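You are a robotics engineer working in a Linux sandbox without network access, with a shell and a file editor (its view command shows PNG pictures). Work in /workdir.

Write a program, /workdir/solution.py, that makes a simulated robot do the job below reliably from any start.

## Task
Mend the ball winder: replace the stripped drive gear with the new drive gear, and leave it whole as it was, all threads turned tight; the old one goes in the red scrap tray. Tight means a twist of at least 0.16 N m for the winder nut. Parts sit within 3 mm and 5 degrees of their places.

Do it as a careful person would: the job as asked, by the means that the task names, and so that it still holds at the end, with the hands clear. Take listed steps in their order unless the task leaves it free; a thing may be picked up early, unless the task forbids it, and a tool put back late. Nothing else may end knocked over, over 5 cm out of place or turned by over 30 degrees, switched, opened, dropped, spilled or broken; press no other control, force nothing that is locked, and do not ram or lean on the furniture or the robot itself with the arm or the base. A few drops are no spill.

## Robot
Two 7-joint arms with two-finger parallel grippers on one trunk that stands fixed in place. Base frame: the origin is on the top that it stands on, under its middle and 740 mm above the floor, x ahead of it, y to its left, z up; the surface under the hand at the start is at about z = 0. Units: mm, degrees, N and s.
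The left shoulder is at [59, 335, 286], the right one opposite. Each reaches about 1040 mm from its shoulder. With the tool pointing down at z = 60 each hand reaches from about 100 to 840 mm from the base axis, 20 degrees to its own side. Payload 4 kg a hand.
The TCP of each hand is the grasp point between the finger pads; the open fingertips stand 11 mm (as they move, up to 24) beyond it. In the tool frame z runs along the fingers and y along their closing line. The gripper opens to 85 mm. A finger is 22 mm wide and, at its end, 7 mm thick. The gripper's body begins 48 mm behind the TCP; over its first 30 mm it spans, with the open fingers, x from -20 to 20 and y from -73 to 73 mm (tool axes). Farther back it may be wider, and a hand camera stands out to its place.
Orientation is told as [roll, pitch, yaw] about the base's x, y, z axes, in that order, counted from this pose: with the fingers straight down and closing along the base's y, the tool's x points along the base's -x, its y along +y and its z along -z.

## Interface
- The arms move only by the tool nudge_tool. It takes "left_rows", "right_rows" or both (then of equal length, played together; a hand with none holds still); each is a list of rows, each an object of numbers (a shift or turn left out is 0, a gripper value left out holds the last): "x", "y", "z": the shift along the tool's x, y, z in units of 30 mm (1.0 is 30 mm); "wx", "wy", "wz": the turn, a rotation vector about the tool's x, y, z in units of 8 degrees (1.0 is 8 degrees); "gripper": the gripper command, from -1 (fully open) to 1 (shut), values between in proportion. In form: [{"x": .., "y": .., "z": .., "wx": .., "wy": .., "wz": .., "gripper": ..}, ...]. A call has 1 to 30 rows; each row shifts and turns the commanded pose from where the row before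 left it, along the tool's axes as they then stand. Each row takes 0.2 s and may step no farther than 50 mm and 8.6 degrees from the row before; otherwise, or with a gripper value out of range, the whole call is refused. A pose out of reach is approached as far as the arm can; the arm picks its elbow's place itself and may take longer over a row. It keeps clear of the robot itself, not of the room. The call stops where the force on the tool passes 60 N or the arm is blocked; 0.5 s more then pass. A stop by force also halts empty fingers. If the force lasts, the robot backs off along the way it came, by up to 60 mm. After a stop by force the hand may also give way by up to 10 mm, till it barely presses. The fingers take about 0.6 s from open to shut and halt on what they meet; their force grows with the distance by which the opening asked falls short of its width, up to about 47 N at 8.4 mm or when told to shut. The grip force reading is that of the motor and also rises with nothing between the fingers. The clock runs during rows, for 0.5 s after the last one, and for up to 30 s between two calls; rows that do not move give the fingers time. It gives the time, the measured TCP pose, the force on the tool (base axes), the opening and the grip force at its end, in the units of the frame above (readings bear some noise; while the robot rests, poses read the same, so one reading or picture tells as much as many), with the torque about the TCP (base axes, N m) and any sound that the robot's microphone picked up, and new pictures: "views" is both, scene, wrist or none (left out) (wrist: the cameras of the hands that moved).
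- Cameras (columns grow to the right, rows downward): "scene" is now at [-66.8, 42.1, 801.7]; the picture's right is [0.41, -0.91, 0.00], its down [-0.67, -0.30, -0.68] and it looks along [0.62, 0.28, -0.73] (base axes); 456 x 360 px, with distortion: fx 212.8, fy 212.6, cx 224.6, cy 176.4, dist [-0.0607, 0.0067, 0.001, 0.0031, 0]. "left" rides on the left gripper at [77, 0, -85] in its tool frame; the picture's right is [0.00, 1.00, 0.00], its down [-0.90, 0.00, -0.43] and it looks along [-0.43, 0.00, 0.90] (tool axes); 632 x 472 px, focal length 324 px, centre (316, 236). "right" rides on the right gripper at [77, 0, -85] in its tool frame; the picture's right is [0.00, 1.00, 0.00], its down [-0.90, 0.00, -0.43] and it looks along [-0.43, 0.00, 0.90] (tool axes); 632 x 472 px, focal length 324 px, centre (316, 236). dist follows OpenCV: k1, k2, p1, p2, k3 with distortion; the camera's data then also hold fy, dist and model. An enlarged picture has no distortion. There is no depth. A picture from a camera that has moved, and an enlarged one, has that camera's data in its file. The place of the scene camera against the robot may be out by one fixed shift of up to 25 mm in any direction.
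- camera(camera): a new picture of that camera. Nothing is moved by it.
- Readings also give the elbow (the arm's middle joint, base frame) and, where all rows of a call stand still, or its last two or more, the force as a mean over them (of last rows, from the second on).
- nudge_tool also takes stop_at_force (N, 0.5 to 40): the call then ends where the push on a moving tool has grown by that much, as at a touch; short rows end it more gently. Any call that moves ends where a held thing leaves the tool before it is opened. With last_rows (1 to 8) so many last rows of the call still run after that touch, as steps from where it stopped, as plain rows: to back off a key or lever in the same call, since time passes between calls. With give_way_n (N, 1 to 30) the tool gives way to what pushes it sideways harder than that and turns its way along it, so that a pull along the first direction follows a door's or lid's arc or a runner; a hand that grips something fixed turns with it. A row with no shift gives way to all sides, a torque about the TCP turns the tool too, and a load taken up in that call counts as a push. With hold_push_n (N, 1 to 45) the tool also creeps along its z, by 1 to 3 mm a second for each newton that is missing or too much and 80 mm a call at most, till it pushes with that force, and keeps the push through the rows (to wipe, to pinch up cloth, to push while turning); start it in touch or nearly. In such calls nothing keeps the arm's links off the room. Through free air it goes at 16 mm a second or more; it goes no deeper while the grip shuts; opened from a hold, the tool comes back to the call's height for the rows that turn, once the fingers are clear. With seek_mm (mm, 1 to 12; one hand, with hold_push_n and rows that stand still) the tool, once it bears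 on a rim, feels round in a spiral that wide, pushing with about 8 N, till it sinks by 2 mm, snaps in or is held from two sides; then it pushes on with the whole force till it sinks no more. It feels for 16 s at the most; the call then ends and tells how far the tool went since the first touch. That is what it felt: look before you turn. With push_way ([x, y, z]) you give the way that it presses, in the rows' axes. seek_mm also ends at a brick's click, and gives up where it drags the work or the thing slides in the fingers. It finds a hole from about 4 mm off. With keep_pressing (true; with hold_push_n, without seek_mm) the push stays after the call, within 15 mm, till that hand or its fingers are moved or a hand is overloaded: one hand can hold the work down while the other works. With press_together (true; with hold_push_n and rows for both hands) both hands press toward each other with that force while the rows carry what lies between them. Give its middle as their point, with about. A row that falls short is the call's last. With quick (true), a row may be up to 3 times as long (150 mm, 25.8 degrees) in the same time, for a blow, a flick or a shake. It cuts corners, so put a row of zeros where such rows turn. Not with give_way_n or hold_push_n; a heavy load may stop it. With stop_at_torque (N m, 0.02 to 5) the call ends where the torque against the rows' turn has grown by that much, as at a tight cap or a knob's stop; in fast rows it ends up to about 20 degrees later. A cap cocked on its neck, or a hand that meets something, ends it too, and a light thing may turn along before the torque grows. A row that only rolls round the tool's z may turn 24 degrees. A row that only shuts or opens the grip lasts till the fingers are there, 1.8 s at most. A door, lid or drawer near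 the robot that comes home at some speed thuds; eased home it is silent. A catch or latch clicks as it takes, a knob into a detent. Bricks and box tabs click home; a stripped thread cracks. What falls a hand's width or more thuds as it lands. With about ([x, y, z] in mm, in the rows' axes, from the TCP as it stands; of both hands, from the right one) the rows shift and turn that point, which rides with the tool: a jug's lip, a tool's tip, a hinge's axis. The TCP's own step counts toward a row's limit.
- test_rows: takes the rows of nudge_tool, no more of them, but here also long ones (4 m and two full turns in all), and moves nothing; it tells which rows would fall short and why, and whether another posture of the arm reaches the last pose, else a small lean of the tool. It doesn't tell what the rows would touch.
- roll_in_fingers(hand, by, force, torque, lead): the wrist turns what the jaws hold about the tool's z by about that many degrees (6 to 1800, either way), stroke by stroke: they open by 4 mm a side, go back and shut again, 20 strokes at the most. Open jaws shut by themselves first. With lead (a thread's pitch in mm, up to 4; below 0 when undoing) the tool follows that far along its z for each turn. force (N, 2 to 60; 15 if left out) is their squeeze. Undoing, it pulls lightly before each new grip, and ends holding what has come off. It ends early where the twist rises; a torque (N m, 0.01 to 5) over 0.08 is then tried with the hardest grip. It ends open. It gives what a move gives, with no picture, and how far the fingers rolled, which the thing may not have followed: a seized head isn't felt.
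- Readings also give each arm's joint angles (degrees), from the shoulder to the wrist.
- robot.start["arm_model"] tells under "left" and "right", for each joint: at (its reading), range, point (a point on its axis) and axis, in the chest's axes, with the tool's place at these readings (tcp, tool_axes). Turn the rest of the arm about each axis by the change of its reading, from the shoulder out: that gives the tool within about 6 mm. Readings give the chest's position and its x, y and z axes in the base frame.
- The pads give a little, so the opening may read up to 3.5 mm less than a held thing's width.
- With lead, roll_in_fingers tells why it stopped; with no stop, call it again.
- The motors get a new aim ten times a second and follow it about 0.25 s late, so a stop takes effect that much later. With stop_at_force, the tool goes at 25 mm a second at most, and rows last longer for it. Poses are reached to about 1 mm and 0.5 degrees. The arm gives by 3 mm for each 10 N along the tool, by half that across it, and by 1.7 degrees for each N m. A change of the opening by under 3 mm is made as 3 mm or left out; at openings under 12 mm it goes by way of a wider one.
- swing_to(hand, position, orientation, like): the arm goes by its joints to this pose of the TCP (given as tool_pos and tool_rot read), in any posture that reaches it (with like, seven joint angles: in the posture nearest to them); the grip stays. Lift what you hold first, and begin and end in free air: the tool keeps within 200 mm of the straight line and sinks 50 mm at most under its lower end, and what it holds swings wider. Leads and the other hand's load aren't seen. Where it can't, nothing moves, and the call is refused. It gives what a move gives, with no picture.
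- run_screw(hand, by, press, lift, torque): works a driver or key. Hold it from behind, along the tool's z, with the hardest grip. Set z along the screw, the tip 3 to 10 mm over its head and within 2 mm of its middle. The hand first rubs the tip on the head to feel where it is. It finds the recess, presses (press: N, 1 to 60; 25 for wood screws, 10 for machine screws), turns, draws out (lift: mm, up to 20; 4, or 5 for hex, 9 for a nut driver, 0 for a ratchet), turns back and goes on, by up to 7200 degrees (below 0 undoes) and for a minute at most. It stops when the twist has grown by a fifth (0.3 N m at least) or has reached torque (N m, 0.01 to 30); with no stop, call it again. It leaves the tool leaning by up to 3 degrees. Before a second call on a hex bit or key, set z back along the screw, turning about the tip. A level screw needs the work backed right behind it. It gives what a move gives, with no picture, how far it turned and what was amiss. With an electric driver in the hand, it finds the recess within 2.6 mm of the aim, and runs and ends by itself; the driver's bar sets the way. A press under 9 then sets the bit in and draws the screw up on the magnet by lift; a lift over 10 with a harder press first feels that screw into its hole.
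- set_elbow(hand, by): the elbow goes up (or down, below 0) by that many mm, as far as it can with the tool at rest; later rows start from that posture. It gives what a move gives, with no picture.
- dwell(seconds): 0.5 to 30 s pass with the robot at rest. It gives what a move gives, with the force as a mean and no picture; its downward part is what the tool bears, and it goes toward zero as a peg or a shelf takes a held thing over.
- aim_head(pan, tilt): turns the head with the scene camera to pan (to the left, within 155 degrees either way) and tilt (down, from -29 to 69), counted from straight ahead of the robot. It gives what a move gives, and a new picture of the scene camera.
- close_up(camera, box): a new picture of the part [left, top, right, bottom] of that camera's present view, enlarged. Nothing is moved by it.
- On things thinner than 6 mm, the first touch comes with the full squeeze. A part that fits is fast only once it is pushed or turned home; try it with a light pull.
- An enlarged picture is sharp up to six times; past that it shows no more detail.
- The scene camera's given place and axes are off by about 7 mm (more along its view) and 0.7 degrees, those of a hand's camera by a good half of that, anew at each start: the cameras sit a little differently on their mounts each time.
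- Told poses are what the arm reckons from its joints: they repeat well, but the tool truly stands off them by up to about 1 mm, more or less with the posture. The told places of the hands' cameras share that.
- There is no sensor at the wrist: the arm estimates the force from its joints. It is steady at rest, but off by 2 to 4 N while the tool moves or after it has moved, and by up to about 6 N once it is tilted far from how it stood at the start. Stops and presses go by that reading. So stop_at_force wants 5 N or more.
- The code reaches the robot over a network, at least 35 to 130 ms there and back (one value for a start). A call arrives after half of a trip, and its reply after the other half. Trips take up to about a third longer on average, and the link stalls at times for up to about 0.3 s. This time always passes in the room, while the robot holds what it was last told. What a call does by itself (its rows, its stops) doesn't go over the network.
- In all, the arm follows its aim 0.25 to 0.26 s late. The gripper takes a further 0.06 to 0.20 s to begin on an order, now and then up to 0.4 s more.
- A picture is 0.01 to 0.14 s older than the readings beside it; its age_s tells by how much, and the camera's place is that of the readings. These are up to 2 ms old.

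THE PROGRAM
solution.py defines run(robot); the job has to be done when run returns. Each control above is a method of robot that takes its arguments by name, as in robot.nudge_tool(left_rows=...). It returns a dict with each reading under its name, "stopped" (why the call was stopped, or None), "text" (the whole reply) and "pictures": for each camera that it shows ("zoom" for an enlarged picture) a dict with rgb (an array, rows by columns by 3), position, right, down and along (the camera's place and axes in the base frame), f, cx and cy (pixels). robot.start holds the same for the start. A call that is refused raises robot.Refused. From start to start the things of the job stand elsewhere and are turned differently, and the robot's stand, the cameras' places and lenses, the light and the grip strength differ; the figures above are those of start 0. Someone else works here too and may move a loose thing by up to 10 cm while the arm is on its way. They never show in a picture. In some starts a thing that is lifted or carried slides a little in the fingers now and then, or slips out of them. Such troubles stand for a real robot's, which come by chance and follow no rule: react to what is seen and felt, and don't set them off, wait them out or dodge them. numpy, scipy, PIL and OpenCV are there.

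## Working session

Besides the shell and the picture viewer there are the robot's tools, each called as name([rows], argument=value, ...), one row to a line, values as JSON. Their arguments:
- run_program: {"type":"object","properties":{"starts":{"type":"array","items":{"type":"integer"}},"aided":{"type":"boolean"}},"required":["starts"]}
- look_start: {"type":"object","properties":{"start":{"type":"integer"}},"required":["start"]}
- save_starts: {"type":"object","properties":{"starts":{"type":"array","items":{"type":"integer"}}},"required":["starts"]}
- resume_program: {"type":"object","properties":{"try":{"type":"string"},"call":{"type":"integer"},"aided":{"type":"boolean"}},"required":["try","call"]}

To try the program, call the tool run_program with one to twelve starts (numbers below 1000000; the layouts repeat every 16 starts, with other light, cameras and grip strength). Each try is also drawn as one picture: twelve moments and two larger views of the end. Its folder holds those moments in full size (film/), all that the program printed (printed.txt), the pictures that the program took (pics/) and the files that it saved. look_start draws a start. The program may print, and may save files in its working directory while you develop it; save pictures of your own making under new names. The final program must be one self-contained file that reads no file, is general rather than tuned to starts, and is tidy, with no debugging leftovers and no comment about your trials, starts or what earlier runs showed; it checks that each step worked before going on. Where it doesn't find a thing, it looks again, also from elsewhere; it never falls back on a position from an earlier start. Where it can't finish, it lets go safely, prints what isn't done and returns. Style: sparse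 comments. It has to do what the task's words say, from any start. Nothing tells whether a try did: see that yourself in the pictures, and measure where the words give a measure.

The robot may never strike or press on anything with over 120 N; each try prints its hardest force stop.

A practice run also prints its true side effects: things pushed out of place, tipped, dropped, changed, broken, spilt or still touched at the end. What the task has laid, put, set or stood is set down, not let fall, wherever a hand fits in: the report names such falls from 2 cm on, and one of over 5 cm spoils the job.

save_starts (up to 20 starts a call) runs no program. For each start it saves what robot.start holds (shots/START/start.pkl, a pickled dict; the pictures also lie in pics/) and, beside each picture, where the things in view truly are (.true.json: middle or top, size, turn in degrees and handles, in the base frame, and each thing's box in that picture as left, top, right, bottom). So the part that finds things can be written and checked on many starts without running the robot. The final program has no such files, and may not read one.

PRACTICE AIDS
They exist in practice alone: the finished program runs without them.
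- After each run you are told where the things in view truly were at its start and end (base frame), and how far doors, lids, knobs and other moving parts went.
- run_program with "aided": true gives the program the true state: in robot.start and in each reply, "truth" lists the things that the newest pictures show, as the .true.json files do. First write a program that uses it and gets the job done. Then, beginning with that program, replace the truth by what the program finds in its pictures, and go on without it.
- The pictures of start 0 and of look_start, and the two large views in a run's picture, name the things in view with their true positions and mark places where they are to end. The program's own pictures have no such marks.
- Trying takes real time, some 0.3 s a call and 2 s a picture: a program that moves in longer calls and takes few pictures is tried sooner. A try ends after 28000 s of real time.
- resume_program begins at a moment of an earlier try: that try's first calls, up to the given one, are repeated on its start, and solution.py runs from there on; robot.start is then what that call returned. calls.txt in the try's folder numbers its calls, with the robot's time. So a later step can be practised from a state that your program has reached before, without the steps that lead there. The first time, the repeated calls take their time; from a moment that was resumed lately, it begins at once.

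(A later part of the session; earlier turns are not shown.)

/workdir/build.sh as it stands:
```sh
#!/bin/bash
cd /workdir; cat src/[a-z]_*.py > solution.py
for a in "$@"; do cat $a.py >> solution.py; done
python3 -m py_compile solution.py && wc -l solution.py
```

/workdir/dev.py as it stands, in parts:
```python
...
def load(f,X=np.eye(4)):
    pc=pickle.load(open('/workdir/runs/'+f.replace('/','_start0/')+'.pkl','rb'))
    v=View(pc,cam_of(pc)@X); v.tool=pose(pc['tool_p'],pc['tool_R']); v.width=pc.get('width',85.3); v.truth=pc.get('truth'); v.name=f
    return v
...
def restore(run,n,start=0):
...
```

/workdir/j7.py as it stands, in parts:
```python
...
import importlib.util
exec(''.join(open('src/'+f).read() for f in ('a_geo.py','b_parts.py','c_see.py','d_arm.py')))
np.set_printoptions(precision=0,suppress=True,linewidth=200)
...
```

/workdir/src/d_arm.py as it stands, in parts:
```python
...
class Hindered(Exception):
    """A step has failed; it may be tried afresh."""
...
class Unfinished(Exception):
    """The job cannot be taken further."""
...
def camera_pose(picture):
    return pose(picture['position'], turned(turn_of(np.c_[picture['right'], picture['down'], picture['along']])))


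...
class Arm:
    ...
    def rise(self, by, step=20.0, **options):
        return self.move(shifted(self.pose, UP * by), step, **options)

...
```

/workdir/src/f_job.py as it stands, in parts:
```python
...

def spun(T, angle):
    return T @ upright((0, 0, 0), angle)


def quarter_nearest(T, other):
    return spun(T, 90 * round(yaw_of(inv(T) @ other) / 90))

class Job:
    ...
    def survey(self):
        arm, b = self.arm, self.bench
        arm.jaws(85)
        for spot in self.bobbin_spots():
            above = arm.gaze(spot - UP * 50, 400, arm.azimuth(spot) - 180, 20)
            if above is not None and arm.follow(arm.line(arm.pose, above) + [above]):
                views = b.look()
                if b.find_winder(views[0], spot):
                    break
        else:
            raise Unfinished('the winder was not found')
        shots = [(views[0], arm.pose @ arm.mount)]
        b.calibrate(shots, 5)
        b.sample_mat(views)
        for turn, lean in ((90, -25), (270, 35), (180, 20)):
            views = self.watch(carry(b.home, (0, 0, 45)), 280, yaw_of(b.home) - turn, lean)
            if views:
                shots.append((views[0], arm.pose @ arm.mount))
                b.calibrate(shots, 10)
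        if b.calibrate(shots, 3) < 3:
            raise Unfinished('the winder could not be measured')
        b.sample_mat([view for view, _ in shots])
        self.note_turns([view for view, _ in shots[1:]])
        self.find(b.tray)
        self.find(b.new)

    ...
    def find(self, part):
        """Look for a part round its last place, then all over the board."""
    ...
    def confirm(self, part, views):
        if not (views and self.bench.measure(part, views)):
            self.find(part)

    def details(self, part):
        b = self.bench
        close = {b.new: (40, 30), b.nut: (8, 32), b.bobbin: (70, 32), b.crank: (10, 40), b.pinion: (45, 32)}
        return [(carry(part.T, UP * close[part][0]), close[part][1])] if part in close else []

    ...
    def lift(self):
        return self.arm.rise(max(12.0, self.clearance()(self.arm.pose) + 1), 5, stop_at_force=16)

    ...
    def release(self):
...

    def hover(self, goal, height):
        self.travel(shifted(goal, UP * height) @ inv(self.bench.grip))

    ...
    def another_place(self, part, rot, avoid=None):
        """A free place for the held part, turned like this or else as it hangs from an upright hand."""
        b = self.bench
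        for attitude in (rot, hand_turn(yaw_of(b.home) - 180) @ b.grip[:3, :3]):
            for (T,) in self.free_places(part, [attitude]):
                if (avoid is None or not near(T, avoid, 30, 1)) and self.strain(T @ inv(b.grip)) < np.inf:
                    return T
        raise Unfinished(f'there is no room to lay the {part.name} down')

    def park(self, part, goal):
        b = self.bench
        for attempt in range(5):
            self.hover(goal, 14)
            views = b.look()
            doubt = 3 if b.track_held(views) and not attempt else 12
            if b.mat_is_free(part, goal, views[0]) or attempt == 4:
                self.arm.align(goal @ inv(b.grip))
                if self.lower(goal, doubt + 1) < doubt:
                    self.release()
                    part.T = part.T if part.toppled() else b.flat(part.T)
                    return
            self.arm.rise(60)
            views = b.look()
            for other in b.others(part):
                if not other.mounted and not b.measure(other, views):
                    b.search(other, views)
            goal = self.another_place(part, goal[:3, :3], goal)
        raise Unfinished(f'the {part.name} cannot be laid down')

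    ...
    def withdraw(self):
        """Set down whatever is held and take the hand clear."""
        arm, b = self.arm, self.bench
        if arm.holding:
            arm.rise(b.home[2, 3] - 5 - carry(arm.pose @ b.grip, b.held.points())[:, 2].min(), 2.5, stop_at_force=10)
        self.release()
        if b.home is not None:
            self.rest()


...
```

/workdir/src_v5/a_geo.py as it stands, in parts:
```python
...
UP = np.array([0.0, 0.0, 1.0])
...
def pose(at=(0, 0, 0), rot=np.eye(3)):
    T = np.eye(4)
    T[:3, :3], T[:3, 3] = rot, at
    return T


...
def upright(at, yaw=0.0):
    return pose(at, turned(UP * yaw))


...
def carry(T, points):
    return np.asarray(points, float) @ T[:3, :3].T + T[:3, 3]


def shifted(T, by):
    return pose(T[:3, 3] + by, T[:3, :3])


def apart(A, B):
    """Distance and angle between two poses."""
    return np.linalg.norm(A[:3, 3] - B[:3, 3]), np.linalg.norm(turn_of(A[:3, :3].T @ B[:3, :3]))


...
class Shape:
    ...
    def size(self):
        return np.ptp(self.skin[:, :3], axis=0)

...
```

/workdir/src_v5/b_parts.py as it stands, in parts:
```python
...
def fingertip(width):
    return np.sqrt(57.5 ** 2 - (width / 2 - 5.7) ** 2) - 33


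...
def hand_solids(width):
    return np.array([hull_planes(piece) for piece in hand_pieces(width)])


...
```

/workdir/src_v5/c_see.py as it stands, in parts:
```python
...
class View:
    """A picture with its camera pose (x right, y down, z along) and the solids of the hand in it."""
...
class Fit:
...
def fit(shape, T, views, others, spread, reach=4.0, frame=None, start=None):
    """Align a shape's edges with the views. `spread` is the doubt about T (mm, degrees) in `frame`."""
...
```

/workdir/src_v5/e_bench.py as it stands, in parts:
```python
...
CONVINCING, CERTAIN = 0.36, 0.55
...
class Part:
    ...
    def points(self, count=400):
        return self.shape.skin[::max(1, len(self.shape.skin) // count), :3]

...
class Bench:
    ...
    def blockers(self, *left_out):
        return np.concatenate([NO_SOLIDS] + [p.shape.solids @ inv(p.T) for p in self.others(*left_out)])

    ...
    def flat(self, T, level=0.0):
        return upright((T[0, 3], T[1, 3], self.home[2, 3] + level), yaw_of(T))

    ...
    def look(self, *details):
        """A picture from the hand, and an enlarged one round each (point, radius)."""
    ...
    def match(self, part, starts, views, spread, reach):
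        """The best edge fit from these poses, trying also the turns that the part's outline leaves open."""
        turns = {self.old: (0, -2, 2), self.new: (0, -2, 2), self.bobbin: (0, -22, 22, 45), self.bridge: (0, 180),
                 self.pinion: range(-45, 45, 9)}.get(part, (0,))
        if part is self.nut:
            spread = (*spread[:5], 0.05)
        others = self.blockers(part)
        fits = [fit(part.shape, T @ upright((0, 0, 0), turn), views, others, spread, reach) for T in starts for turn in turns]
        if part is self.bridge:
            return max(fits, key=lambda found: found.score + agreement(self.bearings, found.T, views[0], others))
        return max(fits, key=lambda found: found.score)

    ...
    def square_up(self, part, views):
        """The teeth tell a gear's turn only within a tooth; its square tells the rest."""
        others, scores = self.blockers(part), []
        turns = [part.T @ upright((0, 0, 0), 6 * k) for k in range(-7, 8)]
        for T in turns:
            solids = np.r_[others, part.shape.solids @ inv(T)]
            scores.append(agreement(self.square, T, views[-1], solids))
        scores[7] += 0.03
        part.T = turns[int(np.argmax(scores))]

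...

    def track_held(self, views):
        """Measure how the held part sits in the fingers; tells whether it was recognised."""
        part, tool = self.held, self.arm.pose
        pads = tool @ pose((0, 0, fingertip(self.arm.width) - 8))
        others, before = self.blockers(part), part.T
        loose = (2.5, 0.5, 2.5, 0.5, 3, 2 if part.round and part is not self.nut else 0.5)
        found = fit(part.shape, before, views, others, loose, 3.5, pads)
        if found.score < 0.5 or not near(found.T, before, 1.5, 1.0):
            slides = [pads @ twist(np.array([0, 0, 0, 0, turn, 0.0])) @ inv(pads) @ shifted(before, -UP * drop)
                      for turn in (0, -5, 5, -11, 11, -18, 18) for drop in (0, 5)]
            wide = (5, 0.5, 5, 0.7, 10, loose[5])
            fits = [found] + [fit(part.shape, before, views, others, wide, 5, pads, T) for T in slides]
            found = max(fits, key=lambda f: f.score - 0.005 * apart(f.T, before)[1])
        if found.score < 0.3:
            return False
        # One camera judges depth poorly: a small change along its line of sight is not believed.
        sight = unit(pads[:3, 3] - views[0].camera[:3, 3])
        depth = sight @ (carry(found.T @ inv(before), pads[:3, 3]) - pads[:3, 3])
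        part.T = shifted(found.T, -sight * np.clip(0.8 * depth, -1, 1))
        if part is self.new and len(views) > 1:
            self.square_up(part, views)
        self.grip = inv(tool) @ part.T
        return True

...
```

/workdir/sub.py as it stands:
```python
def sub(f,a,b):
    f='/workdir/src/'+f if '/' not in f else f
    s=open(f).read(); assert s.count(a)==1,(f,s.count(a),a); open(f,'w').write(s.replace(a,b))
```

```bash
cd /workdir && cat src/c_see.py
```

```text
# ---------------------------------------------------------------- pictures

TONE_AXES = np.array([[1, 0, 1 / 3], [-1, -1, 1 / 3], [0, 1, 1 / 3]], np.float32)
# Log red/green and blue/green against the mat, from pale to deep, and the spread about that line.
PAINTS = {
    MAT: ((0.0, 0.0), (0.01, -0.01), 0.045), TEAL: ((-0.28, 0.0), (-1.4, 0.0), 0.09),
    RED: ((0.8, -0.16), (1.4, -0.25), 0.12), YELLOW: ((0.19, -0.56), (0.3, -0.8), 0.07),
    WHITE: ((0.07, -0.03), (0.1, -0.09), 0.05), WOOD: ((0.21, -0.3), (0.34, -0.48), 0.06),
    BROWN: ((0.27, -0.16), (0.48, -0.35), 0.06), BRASS: ((0.06, -0.35), (0.47, -1.4), 0.13),
}
GLARE = 5.45
BOARD_HEIGHT, TABLE_MARGIN = 10.5, 44.0
NO_SOLIDS = np.zeros((0, 18, 4))


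class Light:
    """How well picture tones agree with each paint, given the mat's tone."""

    def __init__(self, mat=(-0.08, 0.02, 4.5), doubt=0.09):
        self.mat, self.doubt = np.array(mat, np.float32), doubt

    def agree(self, tones, paint):
        pale, deep, spread = PAINTS[paint]
        hue, line = tones[..., :2] - self.mat[:2] - pale, np.subtract(deep, pale)
        off = hue - np.clip(hue @ line / (line @ line), 0, 1)[..., None] * line
        match = np.exp(-0.5 * (off ** 2).sum(-1) / (spread ** 2 + self.doubt ** 2))
        bright = np.clip((tones[..., 2] - self.mat[2] - 0.1) / 0.3, 0, 1)
        match = match * {WHITE: bright, MAT: 1 - bright ** 3}.get(paint, 1)
        if paint in (WHITE, BRASS):
            match = np.where(tones[..., 2] > GLARE, 1, match)
        return match.astype(np.float32)


class View:
    """A picture with its camera pose (x right, y down, z along) and the solids of the hand in it."""

    def __init__(self, picture, camera, hand=NO_SOLIDS):
        self.rgb = picture['rgb'].astype(np.float32)
        self.tones = np.log(cv2.GaussianBlur(self.rgb, (0, 0), 1.2) + 6) @ TONE_AXES
        self.f, self.centre = picture['f'], np.array([picture['cx'], picture['cy']]) - 0.5
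        self.camera, self.hand = camera, hand
        self.size = np.array(self.rgb.shape[1::-1])

    def project(self, points):
        local = carry(inv(self.camera), points)
        depth = np.maximum(local[..., 2], 1.0)
        return self.centre + self.f * local[..., :2] / depth[..., None], depth

    def ground(self, pixels, z):
        rays = np.c_[(pixels - self.centre) / self.f, np.ones(len(pixels))] @ self.camera[:3, :3].T
        return self.camera[:3, 3] + rays * ((z - self.camera[2, 3]) / np.minimum(rays[:, 2:], -1e-3))

    def hides(self, points, solids):
        return hidden(points, self.camera[:3, 3], np.r_[self.hand, solids])

    def holds(self, pixels, border=3):
        return np.all((pixels > border) & (pixels < self.size - 1 - border), axis=-1)

    def sample(self, image, pixels):
        at = pixels.astype(np.float32).reshape(len(pixels), -1, 2)
        return cv2.remap(image, at, None, cv2.INTER_LINEAR, borderMode=cv2.BORDER_REPLICATE).reshape(pixels.shape[:-1] + image.shape[2:])


def hidden(points, eye, solids, slack=0.7):
    """Whether a solid lies between each point and the eye."""
    out = np.zeros(len(points), bool)
    for planes in solids:
        near = points @ planes[:, :3].T + planes[:, 3] + slack
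        far = planes[:, :3] @ eye + planes[:, 3] + slack
        rows = np.flatnonzero(~np.any((near > 0) & (far > 0), axis=1))
        near = near[rows]
        cut = near / np.where(np.abs(near - far) < 1e-9, 1e-9, near - far)
        out[rows] |= np.where(near > 0, cut, 0).max(1) < np.where(far > 0, cut, 1).min(1)
    return out


def outline(shape, T, view, solids, pitch=3.0):
    """The edges of a shape that show in a view: points, pixels, image normals and weights."""
    eye = carry(inv(T), view.camera[:3, 3])
    at, n1, n2 = (shape.edges[:, k:k + 3] for k in (0, 6, 9))
    ray = unit(at - eye)
    front1, front2 = (n1 * ray).sum(1) < 0, (n2 * ray).sum(1) < 0
    rim = front1 != front2
    keep = rim | (front1 & front2 & ((n1 * n2).sum(1) < 0.85))
    edges, ray, rim, middle = shape.edges[keep], ray[keep], rim[keep], unit(n1 + n2)[keep]
    across = unit(np.cross(edges[:, 3:6], ray))
    across *= np.sign((across * middle).sum(1, keepdims=True))
    points = carry(T, edges[:, :3] + edges[:, 12:13] * np.where(rim[:, None], across, middle))
    pixels, depth = view.project(points)
    tangent = view.project(points + 0.1 * edges[:, 3:6] @ T[:3, :3].T)[0] - pixels
    length = np.linalg.norm(tangent, axis=1) * 10 * edges[:, 13]
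    stride = np.maximum(1, np.round(pitch / np.maximum(length, 0.2)))
    keep = view.holds(pixels) & (depth > 30) & (np.arange(len(points)) % stride == 0)
    keep[keep] = ~view.hides(points[keep], solids)
    weight = np.minimum(length * stride / pitch, 2.0) * np.where(rim, 1.0, 0.5)
    return points[keep], pixels[keep], unit(tangent[keep])[:, ::-1] * [1, -1], weight[keep]


def contrasts(view, pixels, normals, reach, count=4):
    """Offsets and strengths (0..1) of the strongest picture edges along each normal."""
    offsets = np.arange(-reach - 2, reach + 2.01, 0.5)
    line = pixels[:, None] + offsets[:, None] * normals[:, None]
    side = normals[:, None, ::-1] * [1.0, -1.0]
    left, middle, right = (view.sample(view.rgb, line + k * side) for k in (-1, 0, 1))
    profile = (left + middle + right) / 3
    slope = np.linalg.norm(ndimage.gaussian_filter1d(profile, 1.6, axis=1, order=1), axis=2) * 2
    skew = np.linalg.norm(ndimage.gaussian_filter1d(right - left, 1.6, axis=1), axis=2) / 2
    a, b, c = slope[:, :-2], slope[:, 1:-1], slope[:, 2:]
    clear = np.maximum(b - 0.7 * skew[:, 1:-1], 0) ** 2
    level = 2.0 + 0.03 * profile.mean(2)[:, 1:-1]
    strength = np.where((b > a) & (b >= c), clear / (clear + level ** 2) * np.minimum(b / 40 + 0.5, 1), 0)
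    where = offsets[1:-1] + 0.25 * (a - c) / np.minimum(a - 2 * b + c, -1e-6)
    best = np.argsort(-strength, axis=1)[:, :count]
    return np.take_along_axis(where, best, 1), np.take_along_axis(strength, best, 1)


class Fit:
    def __init__(self, T, score=0.0, seen=0.0, information=np.zeros((6, 6))):
        self.T, self.score, self.seen, self.information = T, score, seen, information


def fit(shape, T, views, others, spread, reach=4.0, frame=None, start=None):
    """Align a shape's edges with the views. `spread` is the doubt about T (mm, degrees) in `frame`."""
    frame = T if frame is None else frame
    prior = np.diag(1.0 / np.square(spread))
    now = T if start is None else start
    result = Fit(now)
    for width in (reach, max(reach / 2.5, 1.0), 0.9):
        solids = np.r_[others, shape.solids @ inv(now)]
        lever = now @ inv(T) @ frame
        rows = []
        for view in views:
            points, pixels, normals, weight = outline(shape, now, view, solids)
            if len(points) < 5:
                continue
            local = carry(inv(view.camera), points)
            scale = view.f / local[:, 2]
            grad = np.c_[normals, -(normals * local[:, :2]).sum(1) / local[:, 2]] @ view.camera[:3, :3].T @ lever[:3, :3]
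            jacobian = np.c_[grad, np.radians(np.cross(carry(inv(lever), points), grad))]
            span = np.clip(np.ceil(width * np.median(scale)), 3, 40)
            where, strength = contrasts(view, pixels, normals, span, 4 if span < 12 else 7)
            rows.append((jacobian, np.pad(where / scale[:, None], ((0, 0), (0, 7 - where.shape[1]))),
                         np.pad(strength, ((0, 0), (0, 7 - where.shape[1]))), weight, np.hypot(0.4 / scale, 0.15)))
        if not rows:
            return Fit(now)
        jacobian, where, strength, weight, noise = (np.concatenate(r) for r in zip(*rows))
        weight = weight / max(1.0, weight.sum() / 60)
        offset = twist_of(inv(frame) @ lever)
        x = np.zeros(6)
        for blur in np.geomspace(width / 2, width / 5, 6):
            sigma = np.hypot(noise, blur)
            likely = strength * np.exp(-0.5 * ((where - (jacobian @ x)[:, None]) / sigma[:, None]) ** 2)
            share = likely / (likely.sum(1, keepdims=True) + 0.12)
            trust = weight / sigma ** 2
            information = jacobian.T @ (jacobian * (trust * share.sum(1))[:, None])
            x = np.linalg.solve(information + prior, jacobian.T @ (trust * (share * where).sum(1)) - prior @ offset)
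        now = lever @ twist(x) @ inv(lever) @ now
        seen = sum(r[3].sum() for r in rows)
        result = Fit(now, float(weight @ likely.max(1) / weight.sum()), seen, information)
    return result


def best_fit(shape, starts, views, others, spread, reach=4.0):
    return max((fit(shape, T, views, others, spread, reach) for T in starts), key=lambda found: found.score)


def agreement(shape, T, view, solids):
    """How well a shape's edges lie on picture edges as it stands."""
    points, pixels, normals, weight = outline(shape, T, view, solids)
    if len(points) < 5:
        return 0.0
    scale = view.f / view.project(points)[1]
    where, strength = contrasts(view, pixels, normals, 3)
    return float(weight @ (strength * np.exp(-0.5 * (where / np.hypot(0.5, 0.15 * scale)[:, None]) ** 2)).max(1) / weight.sum())


def paint_match(shape, T, view, others, light):
    """Mean agreement of a shape's visible surface with its paints, and the share of it that is in sight."""
    rows = np.flatnonzero(shape.paint >= 0)
    rows = rows[::max(1, len(rows) // 500)]
    points, eye = carry(T, shape.skin[rows, :3]), view.camera[:3, 3]
    facing = ((shape.skin[rows, 3:] @ T[:3, :3].T) * unit(eye - points)).sum(1) > 0.2
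    facing &= ~hidden(points, eye, shape.solids @ inv(T))
    pixels = view.project(points)[0]
    seen = facing & view.holds(pixels) & ~view.hides(points, others)
    if seen.sum() < 5:
        return 0.0, 0.0
    tones, paint = view.sample(view.tones, pixels[seen]), shape.paint[rows[seen]]
    return sum(light.agree(tones[paint == p], p).sum() for p in set(paint)) / seen.sum(), seen.sum() / facing.sum()


class Clues:
    """Coarse maps of the colours and edges in a view that the known things do not account for."""

    SHRINK = 4

    def __init__(self, view, light, paints, known, on_board):
        self.view, self.paints = view, paints
        self.size = view.size // self.SHRINK
        self.padded = tuple(fft.next_fast_len(int(n * 1.3)) for n in self.size[::-1])
        cells = (np.mgrid[:self.size[1], :self.size[0]][::-1].reshape(2, -1).T + 0.5) * self.SHRINK - 0.5
        ground = view.ground(cells, BOARD_HEIGHT)
        free = (~view.hides(ground, NO_SOLIDS) & on_board(ground, -TABLE_MARGIN)).reshape(self.size[::-1])
        free = ndimage.minimum_filter(free, 3)
        expected = self.render(known, np.eye(4), np.zeros(2), self.size[::-1])
        expected[(expected < -1) & ~np.broadcast_to(on_board(ground), len(ground)).reshape(free.shape)] = WOOD
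        agree = {paint: self.shrunk(light.agree(view.tones, paint)) for paint in PAINTS}
        usual = np.max([ndimage.maximum_filter(expected == paint, 3) * agree.get(paint, 0.7) for paint in (-1, *PAINTS)], axis=0)
        novel = 1 - np.maximum(usual, 0.8 * agree[MAT])
        maps = [free * (agree[paint] * novel - (1 - agree[paint]) * (0.7 - 0.4 * usual)) for paint in paints]

        smooth = cv2.GaussianBlur(view.rgb, (0, 0), 1.2)
        slopes = cv2.Sobel(smooth, cv2.CV_32F, 1, 0, scale=1 / 8) + 1j * cv2.Sobel(smooth, cv2.CV_32F, 0, 1, scale=1 / 8)
        doubled = (slopes ** 2).sum(2)
        doubled /= np.abs(doubled) + (2.0 + 0.03 * smooth.mean(2)) ** 2
        drawn = np.zeros(self.size[::-1], bool)
        drawn[tuple((outline(known, np.eye(4), view, known.solids, 2)[1] // self.SHRINK).astype(int).T[::-1])] = True
        fresh = free * (1 - 0.8 * ndimage.maximum_filter(drawn, 3))
        for channel in (doubled.real, doubled.imag):
            edges = self.shrunk(channel) * fresh
            maps.append(ndimage.gaussian_filter(edges, 0.7) + ndimage.gaussian_filter(edges, 2))
        self.spectra = fft.rfft2(np.array(maps, np.float32), self.padded)

    def shrunk(self, image):
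        return cv2.resize(np.ascontiguousarray(image), tuple(self.size), interpolation=cv2.INTER_AREA)

    def render(self, shape, T, origin, size):
        canvas = np.full(size, -2, np.int32)
        for points, paint in sorted(((carry(T, points), paint) for points, paint in shape.hulls), key=lambda hull: hull[0][:, 2].mean()):
            cells = np.clip((self.view.project(points)[0] + 0.5) / self.SHRINK - 0.5 - origin, -2000, 2000)
            cv2.fillConvexPoly(canvas, cv2.convexHull((cells * 16).astype(np.int32)), int(paint), shift=4)
        return canvas

    def cells(self, points):
        """Indices into a response for these points; those out of sight get its last, empty entry."""
        pixels = self.view.project(points)[0]
        columns, rows = (pixels // self.SHRINK).astype(int).T
        return np.where(self.view.holds(pixels), rows * self.padded[1] + columns, -1)

    def response(self, shape, T, middle):
        """How well the shape, looking as it does at T, suits the picture with its middle at each cell."""
        pixel, depth = self.view.project(middle)
        centre = np.array(self.padded[::-1]) // 2
        origin = (pixel + 0.5) / self.SHRINK - 0.5 - centre
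        canvas = self.render(shape, T, origin, self.padded)
        _, pixels, normals, weight = outline(shape, T, self.view, shape.solids @ inv(T), self.SHRINK)
        spots = tuple((np.round((pixels + 0.5) / self.SHRINK - 0.5 - origin).astype(int) % self.padded[::-1]).T[::-1])
        strokes = np.zeros(self.padded, complex)
        np.add.at(strokes, spots, weight * (normals @ [1, 1j]) ** 2)
        side = np.sqrt(np.sort(shape.size())[1:].prod()) * self.view.f / depth / self.SHRINK
        kernels = [(canvas == paint) / side ** 2 for paint in self.paints] + [strokes.real / (3 * side), strokes.imag / (3 * side)]
        spectra = fft.rfft2(np.roll(np.array(kernels, np.float32), -centre[::-1], (1, 2)))
        return np.append(fft.irfft2((self.spectra * spectra.conj()).sum(0), self.padded), 0)


def attitudes(step, max_tilt, period):
    """Rotations about `step` degrees apart, tilted up to `max_tilt`, with yaws within `period`."""
    found = []
    for tilt in np.linspace(0, max_tilt, 1 + round(max_tilt / step)):
        for way in np.linspace(0, 360, max(1, round(360 / step * np.sin(np.radians(tilt)))), endpoint=False):
            lean = turned(turned(UP * way)[:, 0] * tilt)
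            found += [lean @ turned(UP * yaw) for yaw in np.linspace(0, period, max(1, round(period / step)), endpoint=False)]
    return found


def sweep(shape, clues, rotations, step, places, floor, around, keep):
    """Scored poses of a shape, best first, turned in one of these ways and with its middle at one of these places."""
    points, middle, size = shape.skin[:, :3], shape.middle(), shape.size().max()
    cells = [clue.cells(places) for clue in clues]

    def best_place(rot, at):
        T = pose(at - rot @ middle, rot)
        scores = sum(clue.response(shape, T, at)[index] for clue, index in zip(clues, cells))
        foot = places[:, 2] + ((points - middle) @ rot[2]).min()
        k = np.argmax(np.where(foot > floor - 5, scores, -np.inf))
        return scores[k] / len(clues), rot, places[k]

    def distinct(found):
        chosen = []
        for score, rot, at in sorted(found, key=lambda item: -item[0]):
            if len(chosen) < keep and not any(near(pose(at, rot), pose(c[2], c[1]), size / 5, 1.2 * step) for c in chosen):
                chosen.append((score, rot, at))
        return chosen

    found = distinct(best_place(rot, around) for rot in rotations)
    axes = np.eye(3) if any(rot[2, 2] < 0.999 for rot in rotations) else UP[None]
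    for turn in (step / 2, step / 4):
        found = distinct(max((best_place(turned(axis * turn) @ rot, at) for axis in (0 * UP, *axes, *-axes)), key=lambda item: item[0])
                         for _, rot, at in found)
    return [(score, pose(at - rot @ middle, rot)) for score, rot, at in found]
```

```bash
cd /workdir && cat > /tmp/t2.py <<'E'
exec(open('/workdir/dev.py').read())
j,b,views=restore('036_start114',31,2)
p=b.old; print(j.W(p.T),j.W(j.arm.pose))
import glob
print(sorted(os.path.basename(f) for f in glob.glob('/workdir/runs/035_start114/pics/*.png'))[-14:])
for n in (184,191):
    c=json.load(open('/workdir/runs/035_start114/pics/%d_left.json'%n)); 
    pic=dict(rgb=cv2.imread('/workdir/runs/035_start114/pics/%d_left.png'%n)[:,:,::-1],f=views[0].f,cx=views[0].centre[0]+.5,cy=views[0].centre[1]+.5)
    cam=camera_pose(c); tool=cam@inv(j.arm.mount)
    v=View(pic,cam@b.correction,hand_solids(22)[:-1]@inv(tool))
    before=tool@b.grip; pads=tool@pose((0,0,fingertip(22)-8)); others=b.blockers(p)
    print(j.W(tool),j.W(before))
    t=time.time()
    for drop in (0,5,12,19,26,33):
      for turn in (0,-2,2):
        T=shifted(before,-UP*drop)@upright((0,0,0),turn)
        f=fit(p.shape,T,[v],others,(5,.5,6,.7,10,3),5,pads); 
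        g=fit(p.shape,f.T,[v],others,(5,.5,6,.7,10,3),3,pads); 
        print(drop,turn,j.W(f.T),'%.2f %.0f'%(f.score,f.seen),j.W(g.T),'%.2f %.0f'%(g.score,g.seen))
    print(time.time()-t)
E
python3 /tmp/t2.py
```

```text
[-290.52    0.3    30.84    0.      0.15   -0.34] [-290.54    0.29   68.21 -166.28   68.89   -0.35]
['133_zoom.png', '137_left.png', '138_zoom.png', '147_left.png', '153_left.png', '154_zoom.png', '158_left.png', '166_left.png', '171_left.png', '176_left.png', '184_left.png', '191_left.png', '197_left.png', '204_left.png']
[-289.08    0.36   65.56  165.95  -68.69    0.19] [-289.22    0.15   28.19   -0.34    0.4    -0.31]
0 0 [-289.      0.22   29.26    2.54    2.41   -0.79] 0.11 748 [-289.07    0.46   30.23    4.11    3.25   -0.98] 0.12 745
0 -2 [-289.      0.07   28.86    2.01    1.82   -2.41] 0.11 745 [-288.93    0.21   29.23    2.94    2.26   -2.45] 0.11 747
0 2 [-288.85   -0.05   29.47    2.56    2.18    1.52] 0.12 747 [-288.97    0.22   30.32    3.99    3.07    1.29] 0.12 746
5 0 [-288.51    0.02   26.01    0.43   -0.11   -0.67] 0.11 734 [-288.71    0.08   26.13    0.55   -0.48   -0.82] 0.11 730
5 -2 [-289.33    0.67   23.98   -0.39    0.     -2.11] 0.09 715 [-289.36    0.93   23.66   -0.29   -0.35   -2.16] 0.10 713
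5 2 [-290.06    1.     24.41    0.39    0.91    1.43] 0.11 718 [-290.19    0.72   24.87    0.61    0.79    1.41] 0.11 721
12 0 [-289.51    0.71   13.65    2.97    4.     -0.22] 0.14 698 [-289.97   -0.02   11.74    3.56    5.66    0.87] 0.22 685
12 -2 [-289.24   -0.     14.54    2.77    4.07   -2.78] 0.12 693 [-289.42   -0.     13.21    3.38    4.85   -2.9 ] 0.12 689
12 2 [-288.78   -0.06   14.99    1.69    2.21    1.2 ] 0.13 704 [-289.78   -0.04   12.65    3.9     4.82    0.77] 0.19 697
19 0 [-290.78   -1.2     6.17   -0.84    2.26    1.78] 0.35 653 [-290.57   -1.51    3.62   -0.36    0.08    2.02] 0.79 640
19 -2 [-288.85   -0.98    6.05   -2.06   -0.78   -2.94] 0.26 666 [-289.54   -1.22    4.42   -2.71   -0.48   -3.07] 0.28 651
19 2 [-290.55   -1.49    3.62   -0.34    0.06    2.  ] 0.78 642 [-290.58   -1.51    3.63   -0.27    0.02    2.01] 0.80 639
26 0 [-291.22   -0.94    3.15   -0.09    0.82   -0.7 ] 0.26 639 [-291.35   -1.16    3.09   -0.22    0.78   -0.6 ] 0.27 634
26 -2 [-290.55   -1.49    3.61   -0.37    0.08   -3.99] 0.74 639 [-290.58   -1.51    3.63   -0.27    0.01   -3.99] 0.76 638
26 2 [-290.55   -1.49    3.61   -0.35    0.07    2.01] 0.78 640 [-290.58   -1.51    3.63   -0.27    0.02    2.01] 0.80 639
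33 0 [-290.54   -1.84    1.27   -2.45    0.94    1.97] 0.39 646 [-290.57   -1.51    3.62   -0.37    0.09    2.03] 0.78 640
33 -2 [-289.82   -0.13    1.78    0.41    2.26   -2.83] 0.22 662 [-289.97   -0.54    2.74    0.27    2.53   -2.93] 0.24 669
33 2 [-290.56   -1.49    3.61   -0.37    0.09    2.01] 0.78 641 [-290.58   -1.51    3.63   -0.27    0.02    2.01] 0.80 639
1.3702442646026611
[-289.75   -2.01   67.54  165.87  -68.59   -0.24] [-290.09   -2.23   30.16   -0.34    0.7    -0.27]
0 0 [-291.07   -2.07   29.61    1.32    2.34   -0.21] 0.10 738 [-291.08   -2.34   29.64    2.4     3.13   -0.68] 0.11 729
0 -2 [-290.3    -2.43   31.52    2.58    3.61   -2.59] 0.11 745 [-290.27   -2.     32.3     3.97    4.6    -3.06] 0.13 751
0 2 [-290.24   -1.99   31.08    2.49    2.4     1.89] 0.11 749 [-290.06   -2.08   32.33    4.04    3.39    1.92] 0.11 743
5 0 [-290.51   -2.03   26.77    0.51    1.37   -1.04] 0.09 722 [-290.26   -1.97   28.16    1.7     1.72   -1.33] 0.12 736
5 -2 [-290.37   -2.27   26.38   -0.45    0.83   -2.12] 0.10 721 [-290.7    -2.49   26.58   -0.36    0.82   -1.73] 0.11 722
5 2 [-289.87   -2.3    26.65    0.18    0.63    2.3 ] 0.11 720 [-289.8    -2.21   26.72    0.4     0.44    2.37] 0.11 723
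12 0 [-289.65   -2.38   17.29    2.29    3.12   -0.67] 0.12 706 [-289.85   -2.43   16.84    4.43    4.88   -1.35] 0.15 704
12 -2 [-290.18   -1.89   16.26    2.3     3.53   -2.28] 0.12 696 [-290.85   -2.29   14.39    3.26    5.76   -1.25] 0.17 682
12 2 [-289.86   -2.32   16.67    2.18    2.71    1.4 ] 0.12 699 [-289.83   -2.31   16.31    3.68    4.2     0.97] 0.12 702
19 0 [-291.61   -3.68    7.01    0.4     2.61    0.09] 0.37 662 [-291.37   -4.01    4.66   -0.52    0.07    0.13] 0.75 642
19 -2 [-291.51   -3.61    7.17   -0.85    2.34   -0.15] 0.32 671 [-291.37   -4.      4.65   -0.56    0.1     0.13] 0.74 642
19 2 [-289.75   -2.87    8.83    0.32    0.99    1.64] 0.15 677 [-289.55   -3.08    7.65   -1.1    -0.31    1.54] 0.17 678
26 0 [-291.35   -3.98    4.64   -0.57    0.09    0.12] 0.74 645 [-291.38   -4.01    4.67   -0.46    0.03    0.12] 0.76 640
26 -2 [-292.08   -3.31    3.71   -0.7     0.98   -2.43] 0.21 640 [-292.3    -3.61    3.83   -0.6     0.94   -2.37] 0.23 631
26 2 [-291.35   -3.98    4.65   -0.56    0.1     0.12] 0.74 645 [-291.38   -4.01    4.67   -0.46    0.03    0.12] 0.76 640
33 0 [-291.34   -3.98    4.63   -0.6     0.11    0.12] 0.72 643 [-291.38   -4.01    4.67   -0.46    0.03    0.12] 0.76 640
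33 -2 [-291.26   -4.32    2.45   -2.71    0.62    0.08] 0.36 651 [-291.37   -4.      4.65   -0.57    0.11    0.14] 0.74 643
33 2 [-290.65   -2.69    3.23    0.31    2.65    1.37] 0.23 668 [-290.71   -3.01    3.8    -0.05    2.56    1.29] 0.24 666
1.3231325149536133
```

```bash
cd /workdir && cat > /tmp/p.py <<'E'
exec(open('/workdir/sub.py').read())
sub('e_bench.py','''    def track_held(self, views):
''','''    def sunk_fits(self, part, views, pads):
        """Sure fits of a held part that has slid far down between the pads."""
        others = self.blockers(part)
        for drop, turn in product(range(12, int(part.shape.size()[2]) - 10, 7), (0, -2, 2)):
            found = Fit(spun(shifted(part.T, -UP * drop), turn))
            for reach in (5, 3):
                found = fit(part.shape, found.T, views, others, (5, 0.5, 6, 0.7, 10, 3), reach, pads)
            if found.score > CERTAIN:
                yield found

    def track_held(self, views):
''')
sub('e_bench.py','''            found = max(fits, key=lambda f: f.score - 0.005 * apart(f.T, before)[1])
        if found.score < 0.3:
''','''            if max(f.score for f in fits) < 0.5:
                fits += self.sunk_fits(part, views, pads)
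            found = max(fits, key=lambda f: f.score - 0.005 * apart(f.T, before)[1])
        if found.score < 0.3:
''')
sub('f_job.py','''def spun(T, angle):
    return T @ upright((0, 0, 0), angle)


''','')
sub('a_geo.py','''def apart(A, B):
''','''def spun(T, angle):
    return T @ upright((0, 0, 0), angle)


def apart(A, B):
''')
sub('e_bench.py',"fit(part.shape, T @ upright((0, 0, 0), turn), views","fit(part.shape, spun(T, turn), views")
sub('e_bench.py',"[part.T @ upright((0, 0, 0), 6 * k) for k","[spun(part.T, 6 * k) for k")
sub('f_job.py',"raise Unfinished(f'there is no room to lay","raise Hindered(f'there is no room to lay")
sub('f_job.py',"raise Unfinished(f'the {part.name} cannot be laid down')","raise Hindered(f'the {part.name} cannot be laid down')")
sub('f_job.py','''        arm, b = self.arm, self.bench
        if arm.holding and self.lift():
            self.park(part, self.another_place(part, b.flat(arm.pose @ b.grip)[:3, :3]))
            self.confirm(part, b.look(*self.details(part)))
        else:
            self.release()
            part.mounted = False
            self.find(part)
''','''        arm, b = self.arm, self.bench
        if arm.holding and self.lift():
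            with suppress(Hindered):
                self.park(part, self.another_place(part, b.flat(arm.pose @ b.grip)[:3, :3]))
                return self.confirm(part, b.look(*self.details(part)))
        self.set_down()
        part.mounted = False
        self.find(part)
''')
sub('f_job.py','''    def hover(self, goal, height):
''','''    def set_down(self):
        """Lower whatever is held till it rests on something, and let go."""
        arm, b = self.arm, self.bench
        if arm.holding:
            arm.rise(b.home[2, 3] - 5 - carry(arm.pose @ b.grip, b.held.points())[:, 2].min(), 2.5, stop_at_force=10)
        self.release()

    def hover(self, goal, height):
''')
sub('f_job.py','''        """Set down whatever is held and take the hand clear."""
        arm, b = self.arm, self.bench
        if arm.holding:
            arm.rise(b.home[2, 3] - 5 - carry(arm.pose @ b.grip, b.held.points())[:, 2].min(), 2.5, stop_at_force=10)
        self.release()
        if b.home is not None:
''','''        self.set_down()
        if self.bench.home is not None:
''')
E
python3 /tmp/p.py && ./build.sh && cat > /tmp/t3.py <<'E'
exec(open('/workdir/dev.py').read())
for n in (184,191):
    j,b,views=restore('036_start114',31,2)
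    p=b.old
    c=json.load(open('/workdir/runs/035_start114/pics/%d_left.json'%n)); 
    pic=dict(rgb=cv2.imread('/workdir/runs/035_start114/pics/%d_left.png'%n)[:,:,::-1],f=views[0].f,cx=views[0].centre[0]+.5,cy=views[0].centre[1]+.5)
    cam=camera_pose(c); tool=cam@inv(j.arm.mount)
    v=View(pic,cam@b.correction,hand_solids(22)[:-1]@inv(tool))
    j.arm.pose=tool; p.T=tool@b.grip
    t=time.time(); print(j.W(p.T), b.track_held([v]), j.W(p.T), time.time()-t)
E
python3 /tmp/t3.py; cat dbg.py | head -120
```

```text
1782 solution.py
[-289.22    0.15   28.19   -0.34    0.4    -0.31] True [-290.16   -1.98    4.41   -0.27    0.02    2.01] 1.8114702701568604
[-290.09   -2.23   30.16   -0.34    0.7    -0.27] True [-290.97   -4.48    5.45   -0.46    0.03    0.12] 1.7909269332885742

# ======== debug hooks
import pickle as _pk, time as _tm, traceback as _tb, os as _os
np.set_printoptions(precision=2,suppress=True,linewidth=220)
_S=dict(n=0,job=None,views=None,t0=_tm.process_time())
def _W(T):
    b=_S['job'].bench
    return twist_of(inv(b.home)@T) if b.home is not None else twist_of(T)
def _log(*a): print('%6.1f'%_S['job'].arm.reply['time'],*a,flush=True)
def _flush():
    if _S['views'] is None: return
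    views,n,tool,width=_S['views']; _S['views']=None; b=_S['job'].bench; ims=[]
    sol=np.concatenate([hand_solids(width)[:-1]@inv(tool)]+[p.shape.solids@inv(p.T) for p in b.others()])
    cols=[(0,255,0),(255,0,255),(0,0,255),(255,255,0),(255,0,0),(255,128,0),(0,128,255),(0,0,255),(255,255,255)]
    for v in views:
        im=v.rgb.astype(np.uint8)[:,:,::-1].copy()
        for c,p in zip(cols,b.parts):
            if p.T is None: continue
            for q in outline(p.shape,p.T,v,sol,6)[1]: cv2.circle(im,(int(q[0]*8),int(q[1]*8)),4,c,-1,cv2.LINE_AA,3)
        cv2.putText(im,'L%d'%n,(3,14),0,.5,(0,255,255)); ims.append(im)
    cv2.imwrite('L%03d.jpg'%n,np.hstack(ims))
def _wrap(cls,name,after=None,before=None):
    f=getattr(cls,name)
    def g(self,*a,**k):
        if before: before(self,*a,**k)
        r=f(self,*a,**k)
        if after: after(self,r,*a,**k)
        return r
    setattr(cls,name,g)
_wrap(Job,'__init__',after=lambda s,r,*a:_S.update(job=s))
def _look(s,views,*a):
    _S['n']+=1; _S['views']=(views,_S['n'],s.arm.pose,s.arm.width)
    _pk.dump(dict(views=[dict(rgb=v.rgb.astype(np.uint8),f=v.f,cx=v.centre[0]+.5,cy=v.centre[1]+.5,camera=v.camera) for v in views],reply={k:v for k,v in s.arm.reply.items() if k!='pictures'},
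        parts={p.name:(p.T,p.mounted,p.seat) for p in s.parts},home=s.home,correction=s.correction,light=(s.light.mat,s.light.doubt),held=s.held and s.held.name,grip=s.grip),open('L%03d.pkl'%_S['n'],'wb'))
    _log('LOOK L%d'%_S['n'],_W(s.arm.pose)[:3],'roll %.0f'%s.arm.roll(s.arm.pose),'slack %.0f'%s.arm.slack(s.arm.pose),'cpu %.1f'%(_tm.process_time()-_S['t0']))
_wrap(Bench,'look',after=_look,before=lambda s,*a:_flush())
_wrap(Arm,'send',before=lambda s,*a,**k:_flush())
def _take(s,reply):
    if reply.get('stopped') or 'short' in reply['text'] or reply.get('sound'):
        print('%6.1f'%reply['time'],'   STOP',str(reply['stopped'])[:90],reply.get('sound',''),'F',reply['left_ft_force'],'g',reply['left_grip_width'],reply.get('fingers rolled',''),[l for l in reply['text'].split('\n') if 'short' in l])
_wrap(Arm,'take',before=_take)
_wrap(Job,'wrench',after=lambda s,r:_log('   wrench',r,repr(s.arm.reply['text'][:420])))
def _truth(p):
    t=_S['job'].arm.reply.get('truth'); t=t['things'] if isinstance(t,dict) else t
    for x in t or []:
        if x['name'].endswith(p.name) and 'centre' in x and p.T is not None:
            sk=p.shape.skin[:,:3]; c=carry(p.T,(sk.min(0)+sk.max(0))/2)
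            return 'ERR %s yaw %.1f tilt %s'%(_S['job'].bench.home[:3,:3].T@(c-x['centre']),wrap(yaw_of(p.T)+180-x['yaw'],p.period),x['tilt'])
    return ''
def _conv(s,r,part,found,views):
    _log('   conv',part.name,r,'score %.2f seen %.0f'%(found.score,found.seen),'paint %.2f share %.2f'%paint_match(part.shape,found.T,views[0],s.blockers(part),s.light),_W(found.T))
_wrap(Bench,'convinces',after=_conv)
_wrap(Bench,'measure',after=lambda s,r,p,*a,**k:_log('   measure',p.name,r,_W(p.T),_truth(p)))
_wrap(Bench,'search',after=lambda s,r,p,*a:_log('   search',p.name,r,_truth(p)))
_wrap(Bench,'locate',after=lambda s,r,p,*a:_log('   locate',p.name,r,p.T is not None and _W(p.T),'mounted',p.mounted,'spot',carry(inv(s.home),a[1])[:2].round(),_truth(p)))
_fit=fit
def fit(*a,**k):
    r=_fit(*a,**k); _S['best']=max(_S.get('best',0),r.score); _S['last']=r; return r
_wrap(Bench,'track_winder',after=lambda s,r,*a:_log('   winder','%.2f %.0f'%(_S['last'].score,_S['last'].seen),_W(s.base.T)))
_wrap(Bench,'track_held',before=lambda s,*a:_S.update(g=s.grip,best=0),after=lambda s,r,*a:_log('   held',s.held.name,r,'%.2f'%_S['best'],'change',twist_of(s.grip@inv(_S['g']))[3:],(s.grip-_S['g'])[:3,3],_truth(s.held)))
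_wrap(Bench,'calibrate',after=lambda s,r,*a:_log('   calibrate',r,twist_of(s.correction),twist_of(s.home)))
_wrap(Bench,'find_winder',before=lambda s,*a:_S.update(best=0),after=lambda s,r,*a:_log('   find_winder',r,'%.2f'%_S['best']))
_wrap(Bench,'sample_mat',after=lambda s,r,*a:_log('   mat',s.light.mat))
_wrap(Bench,'mat_is_free',after=lambda s,r,*a:r or _log('   mat NOT free'))
_ag=agreement
def agreement(*a):
    r=_ag(*a); _S.setdefault('ag',[]).append(r); return r
_wrap(Bench,'square_up',before=lambda s,*a:_S.update(ag=[]),after=lambda s,r,*a:_log('   square',(np.array(_S['ag'])*100).astype(int)))
_wrap(Job,'plan',after=lambda s,r,p,*a:_log('   plan',p.name,'lean %.0f w %.0f'%(180-tilt_of(r[0].T),r[0].width),'slants %.0f %.0f'%(180-tilt_of(p.T@r[0].T),180-tilt_of(r[1]@r[0].T)),'rolls %.0f %.0f'%(s.arm.roll(p.T@r[0].T),s.arm.roll(r[1]@r[0].T)),'end',_W(r[1])))
_wrap(Job,'lower',after=lambda s,r,*a,**k:_log('   lower gap %.1f'%r,'F',s.arm.reply['left_ft_force'],'lateral',(inv(a[0])@s.arm.pose@s.bench.grip)[:2,3]))
_wrap(Job,'over_nut',after=lambda s,r:_log('   nut height %.2f'%r[0]))
for _n in ('pick','park','install','discard','recover','find','take_off','put_on','examine'):
    _wrap(Job,_n,before=lambda s,p,*a,_n=_n,**k:_log(_n.upper(),p.name,k or ''))
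_wrap(Job,'spin_nut',before=lambda s,t,n:_log('SPIN',n),after=lambda s,r,t,n:_log('   spun dz %.1f'%(s.arm.pose[2,3]-30-t[2,3])))
_wrap(Job,'release',before=lambda s:_log('   release width',s.arm.reply['left_grip_width']))
def _moved(s,r,goal,step=35.0,**k):
    if k: e=twist_of(inv(goal)@s.pose); _log('      moved',r,'to z %.1f'%_W(goal)[2],'err',s.pose[:3,3]-goal[:3,3],'%.2f'%np.linalg.norm(e[3:]),'F',s.reply['left_ft_force'])
_wrap(Arm,'move',after=_moved)
_run=run
def run(robot):
    try: _run(robot)
    except Exception: _tb.print_exc(file=__import__('sys').stdout)
    _flush(); print(" "*2600+".")
_wrap(Job,'rest',before=lambda s:_log('REST from',s.arm.reply['left_joint angles']),after=lambda s,r:_log('   rested',s.arm.reply['left_joint angles'],s.arm.reply['text'][:150].replace('\n',' | ')))
```

```bash
cd /workdir && for s in 105 115; do echo == $s; cat runs/035_start$s/printed.txt; grep -n "stop" runs/035_start$s/calls.txt | grep -i "push\|grown" | head -5; done; head -5 runs/035_start105/calls.txt | cut -c1-300; ls runs/035_start105/pics | tr '\n' ' '
```

```text
== 105
bridge: the bridge does not go onto the winder; trying again
The winder is mended.
== 115
bridge: the bridge does not go onto the winder; trying again
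The winder is mended.
1 1.2 s nudge_tool
2 6.9 s nudge_tool
3 8.1 s dwell
4 8.2 s camera
5 13.8 s nudge_tool
000_left.json 000_left.png 000_right.json 000_right.png 000_scene.json 000_scene.png 005_left.json 005_left.png 009_left.json 009_left.png 013_left.json 013_left.png 017_left.json 017_left.png 021_left.json 021_left.png 025_left.json 025_left.png 029_left.json 029_left.png 030_zoom.json 030_zoom.png 039_left.json 039_left.png 045_left.json 045_left.png 046_zoom.json 046_zoom.png 050_left.json 050_left.png 051_zoom.json 051_zoom.png 094_left.json 094_left.png 095_zoom.json 095_zoom.png 100_left.json 100_left.png 101_zoom.json 101_zoom.png 109_left.json 109_left.png 114_left.json 114_left.png 115_zoom.json 115_zoom.png 120_left.json 120_left.png 121_zoom.json 121_zoom.png 130_left.json 130_left.png 135_left.json 135_left.png 136_zoom.json 136_zoom.png 140_left.json 140_left.png 148_left.json 148_left.png 154_left.json 154_left.png 158_left.json 158_left.png 166_left.json 166_left.png 171_left.json 171_left.png 175_left.json 175_left.png 176_zoom.json 176_zoom.png 185_left.json 185_left.png 186_zoom.json 186_zoom.png 195_left.json 195_left.png 196_zoom.json 196_zoom.png 201_left.json 201_left.png 208_left.json 208_left.png 215_left.json 215_left.png 221_left.json 221_left.png 227_left.json 227_left.png 233_left.json 233_left.png 239_left.json 239_left.png 245_left.json 245_left.png 252_left.json 252_left.png 258_left.json 258_left.png 264_left.json 264_left.png 271_left.json 271_left.png 279_left.json 279_left.png 284_left.json 284_left.png 288_left.json 288_left.png 295_left.json 295_left.png 305_left.json 305_left.png 309_left.json 309_left.png 310_zoom.json 310_zoom.png 314_left.json 314_left.png 315_zoom.json 315_zoom.png 322_left.json 322_left.png 323_zoom.json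 323_zoom.png 332_left.json 332_left.png 333_zoom.json 333_zoom.png 337_left.json 337_left.png 338_zoom.json 338_zoom.png 345_left.json 345_left.png 346_zoom.json 346_zoom.png 355_left.json 355_left.png 356_zoom.json 356_zoom.png 359_left.json 359_left.png 360_zoom.json 360_zoom.png 387_left.json 387_left.png 388_zoom.json 388_zoom.png 398_left.json 398_left.png 399_zoom.json 399_zoom.png 403_left.json 403_left.png 404_zoom.json 404_zoom.png 408_left.json 408_left.png 409_zoom.json 409_zoom.png 417_left.json 417_left.png 418_zoom.json 418_zoom.png 426_left.json 426_left.png 427_zoom.json 427_zoom.png 431_left.json 431_left.png 
```

```bash
cd /workdir && ./build.sh dbg
```

```text
1866 solution.py
```

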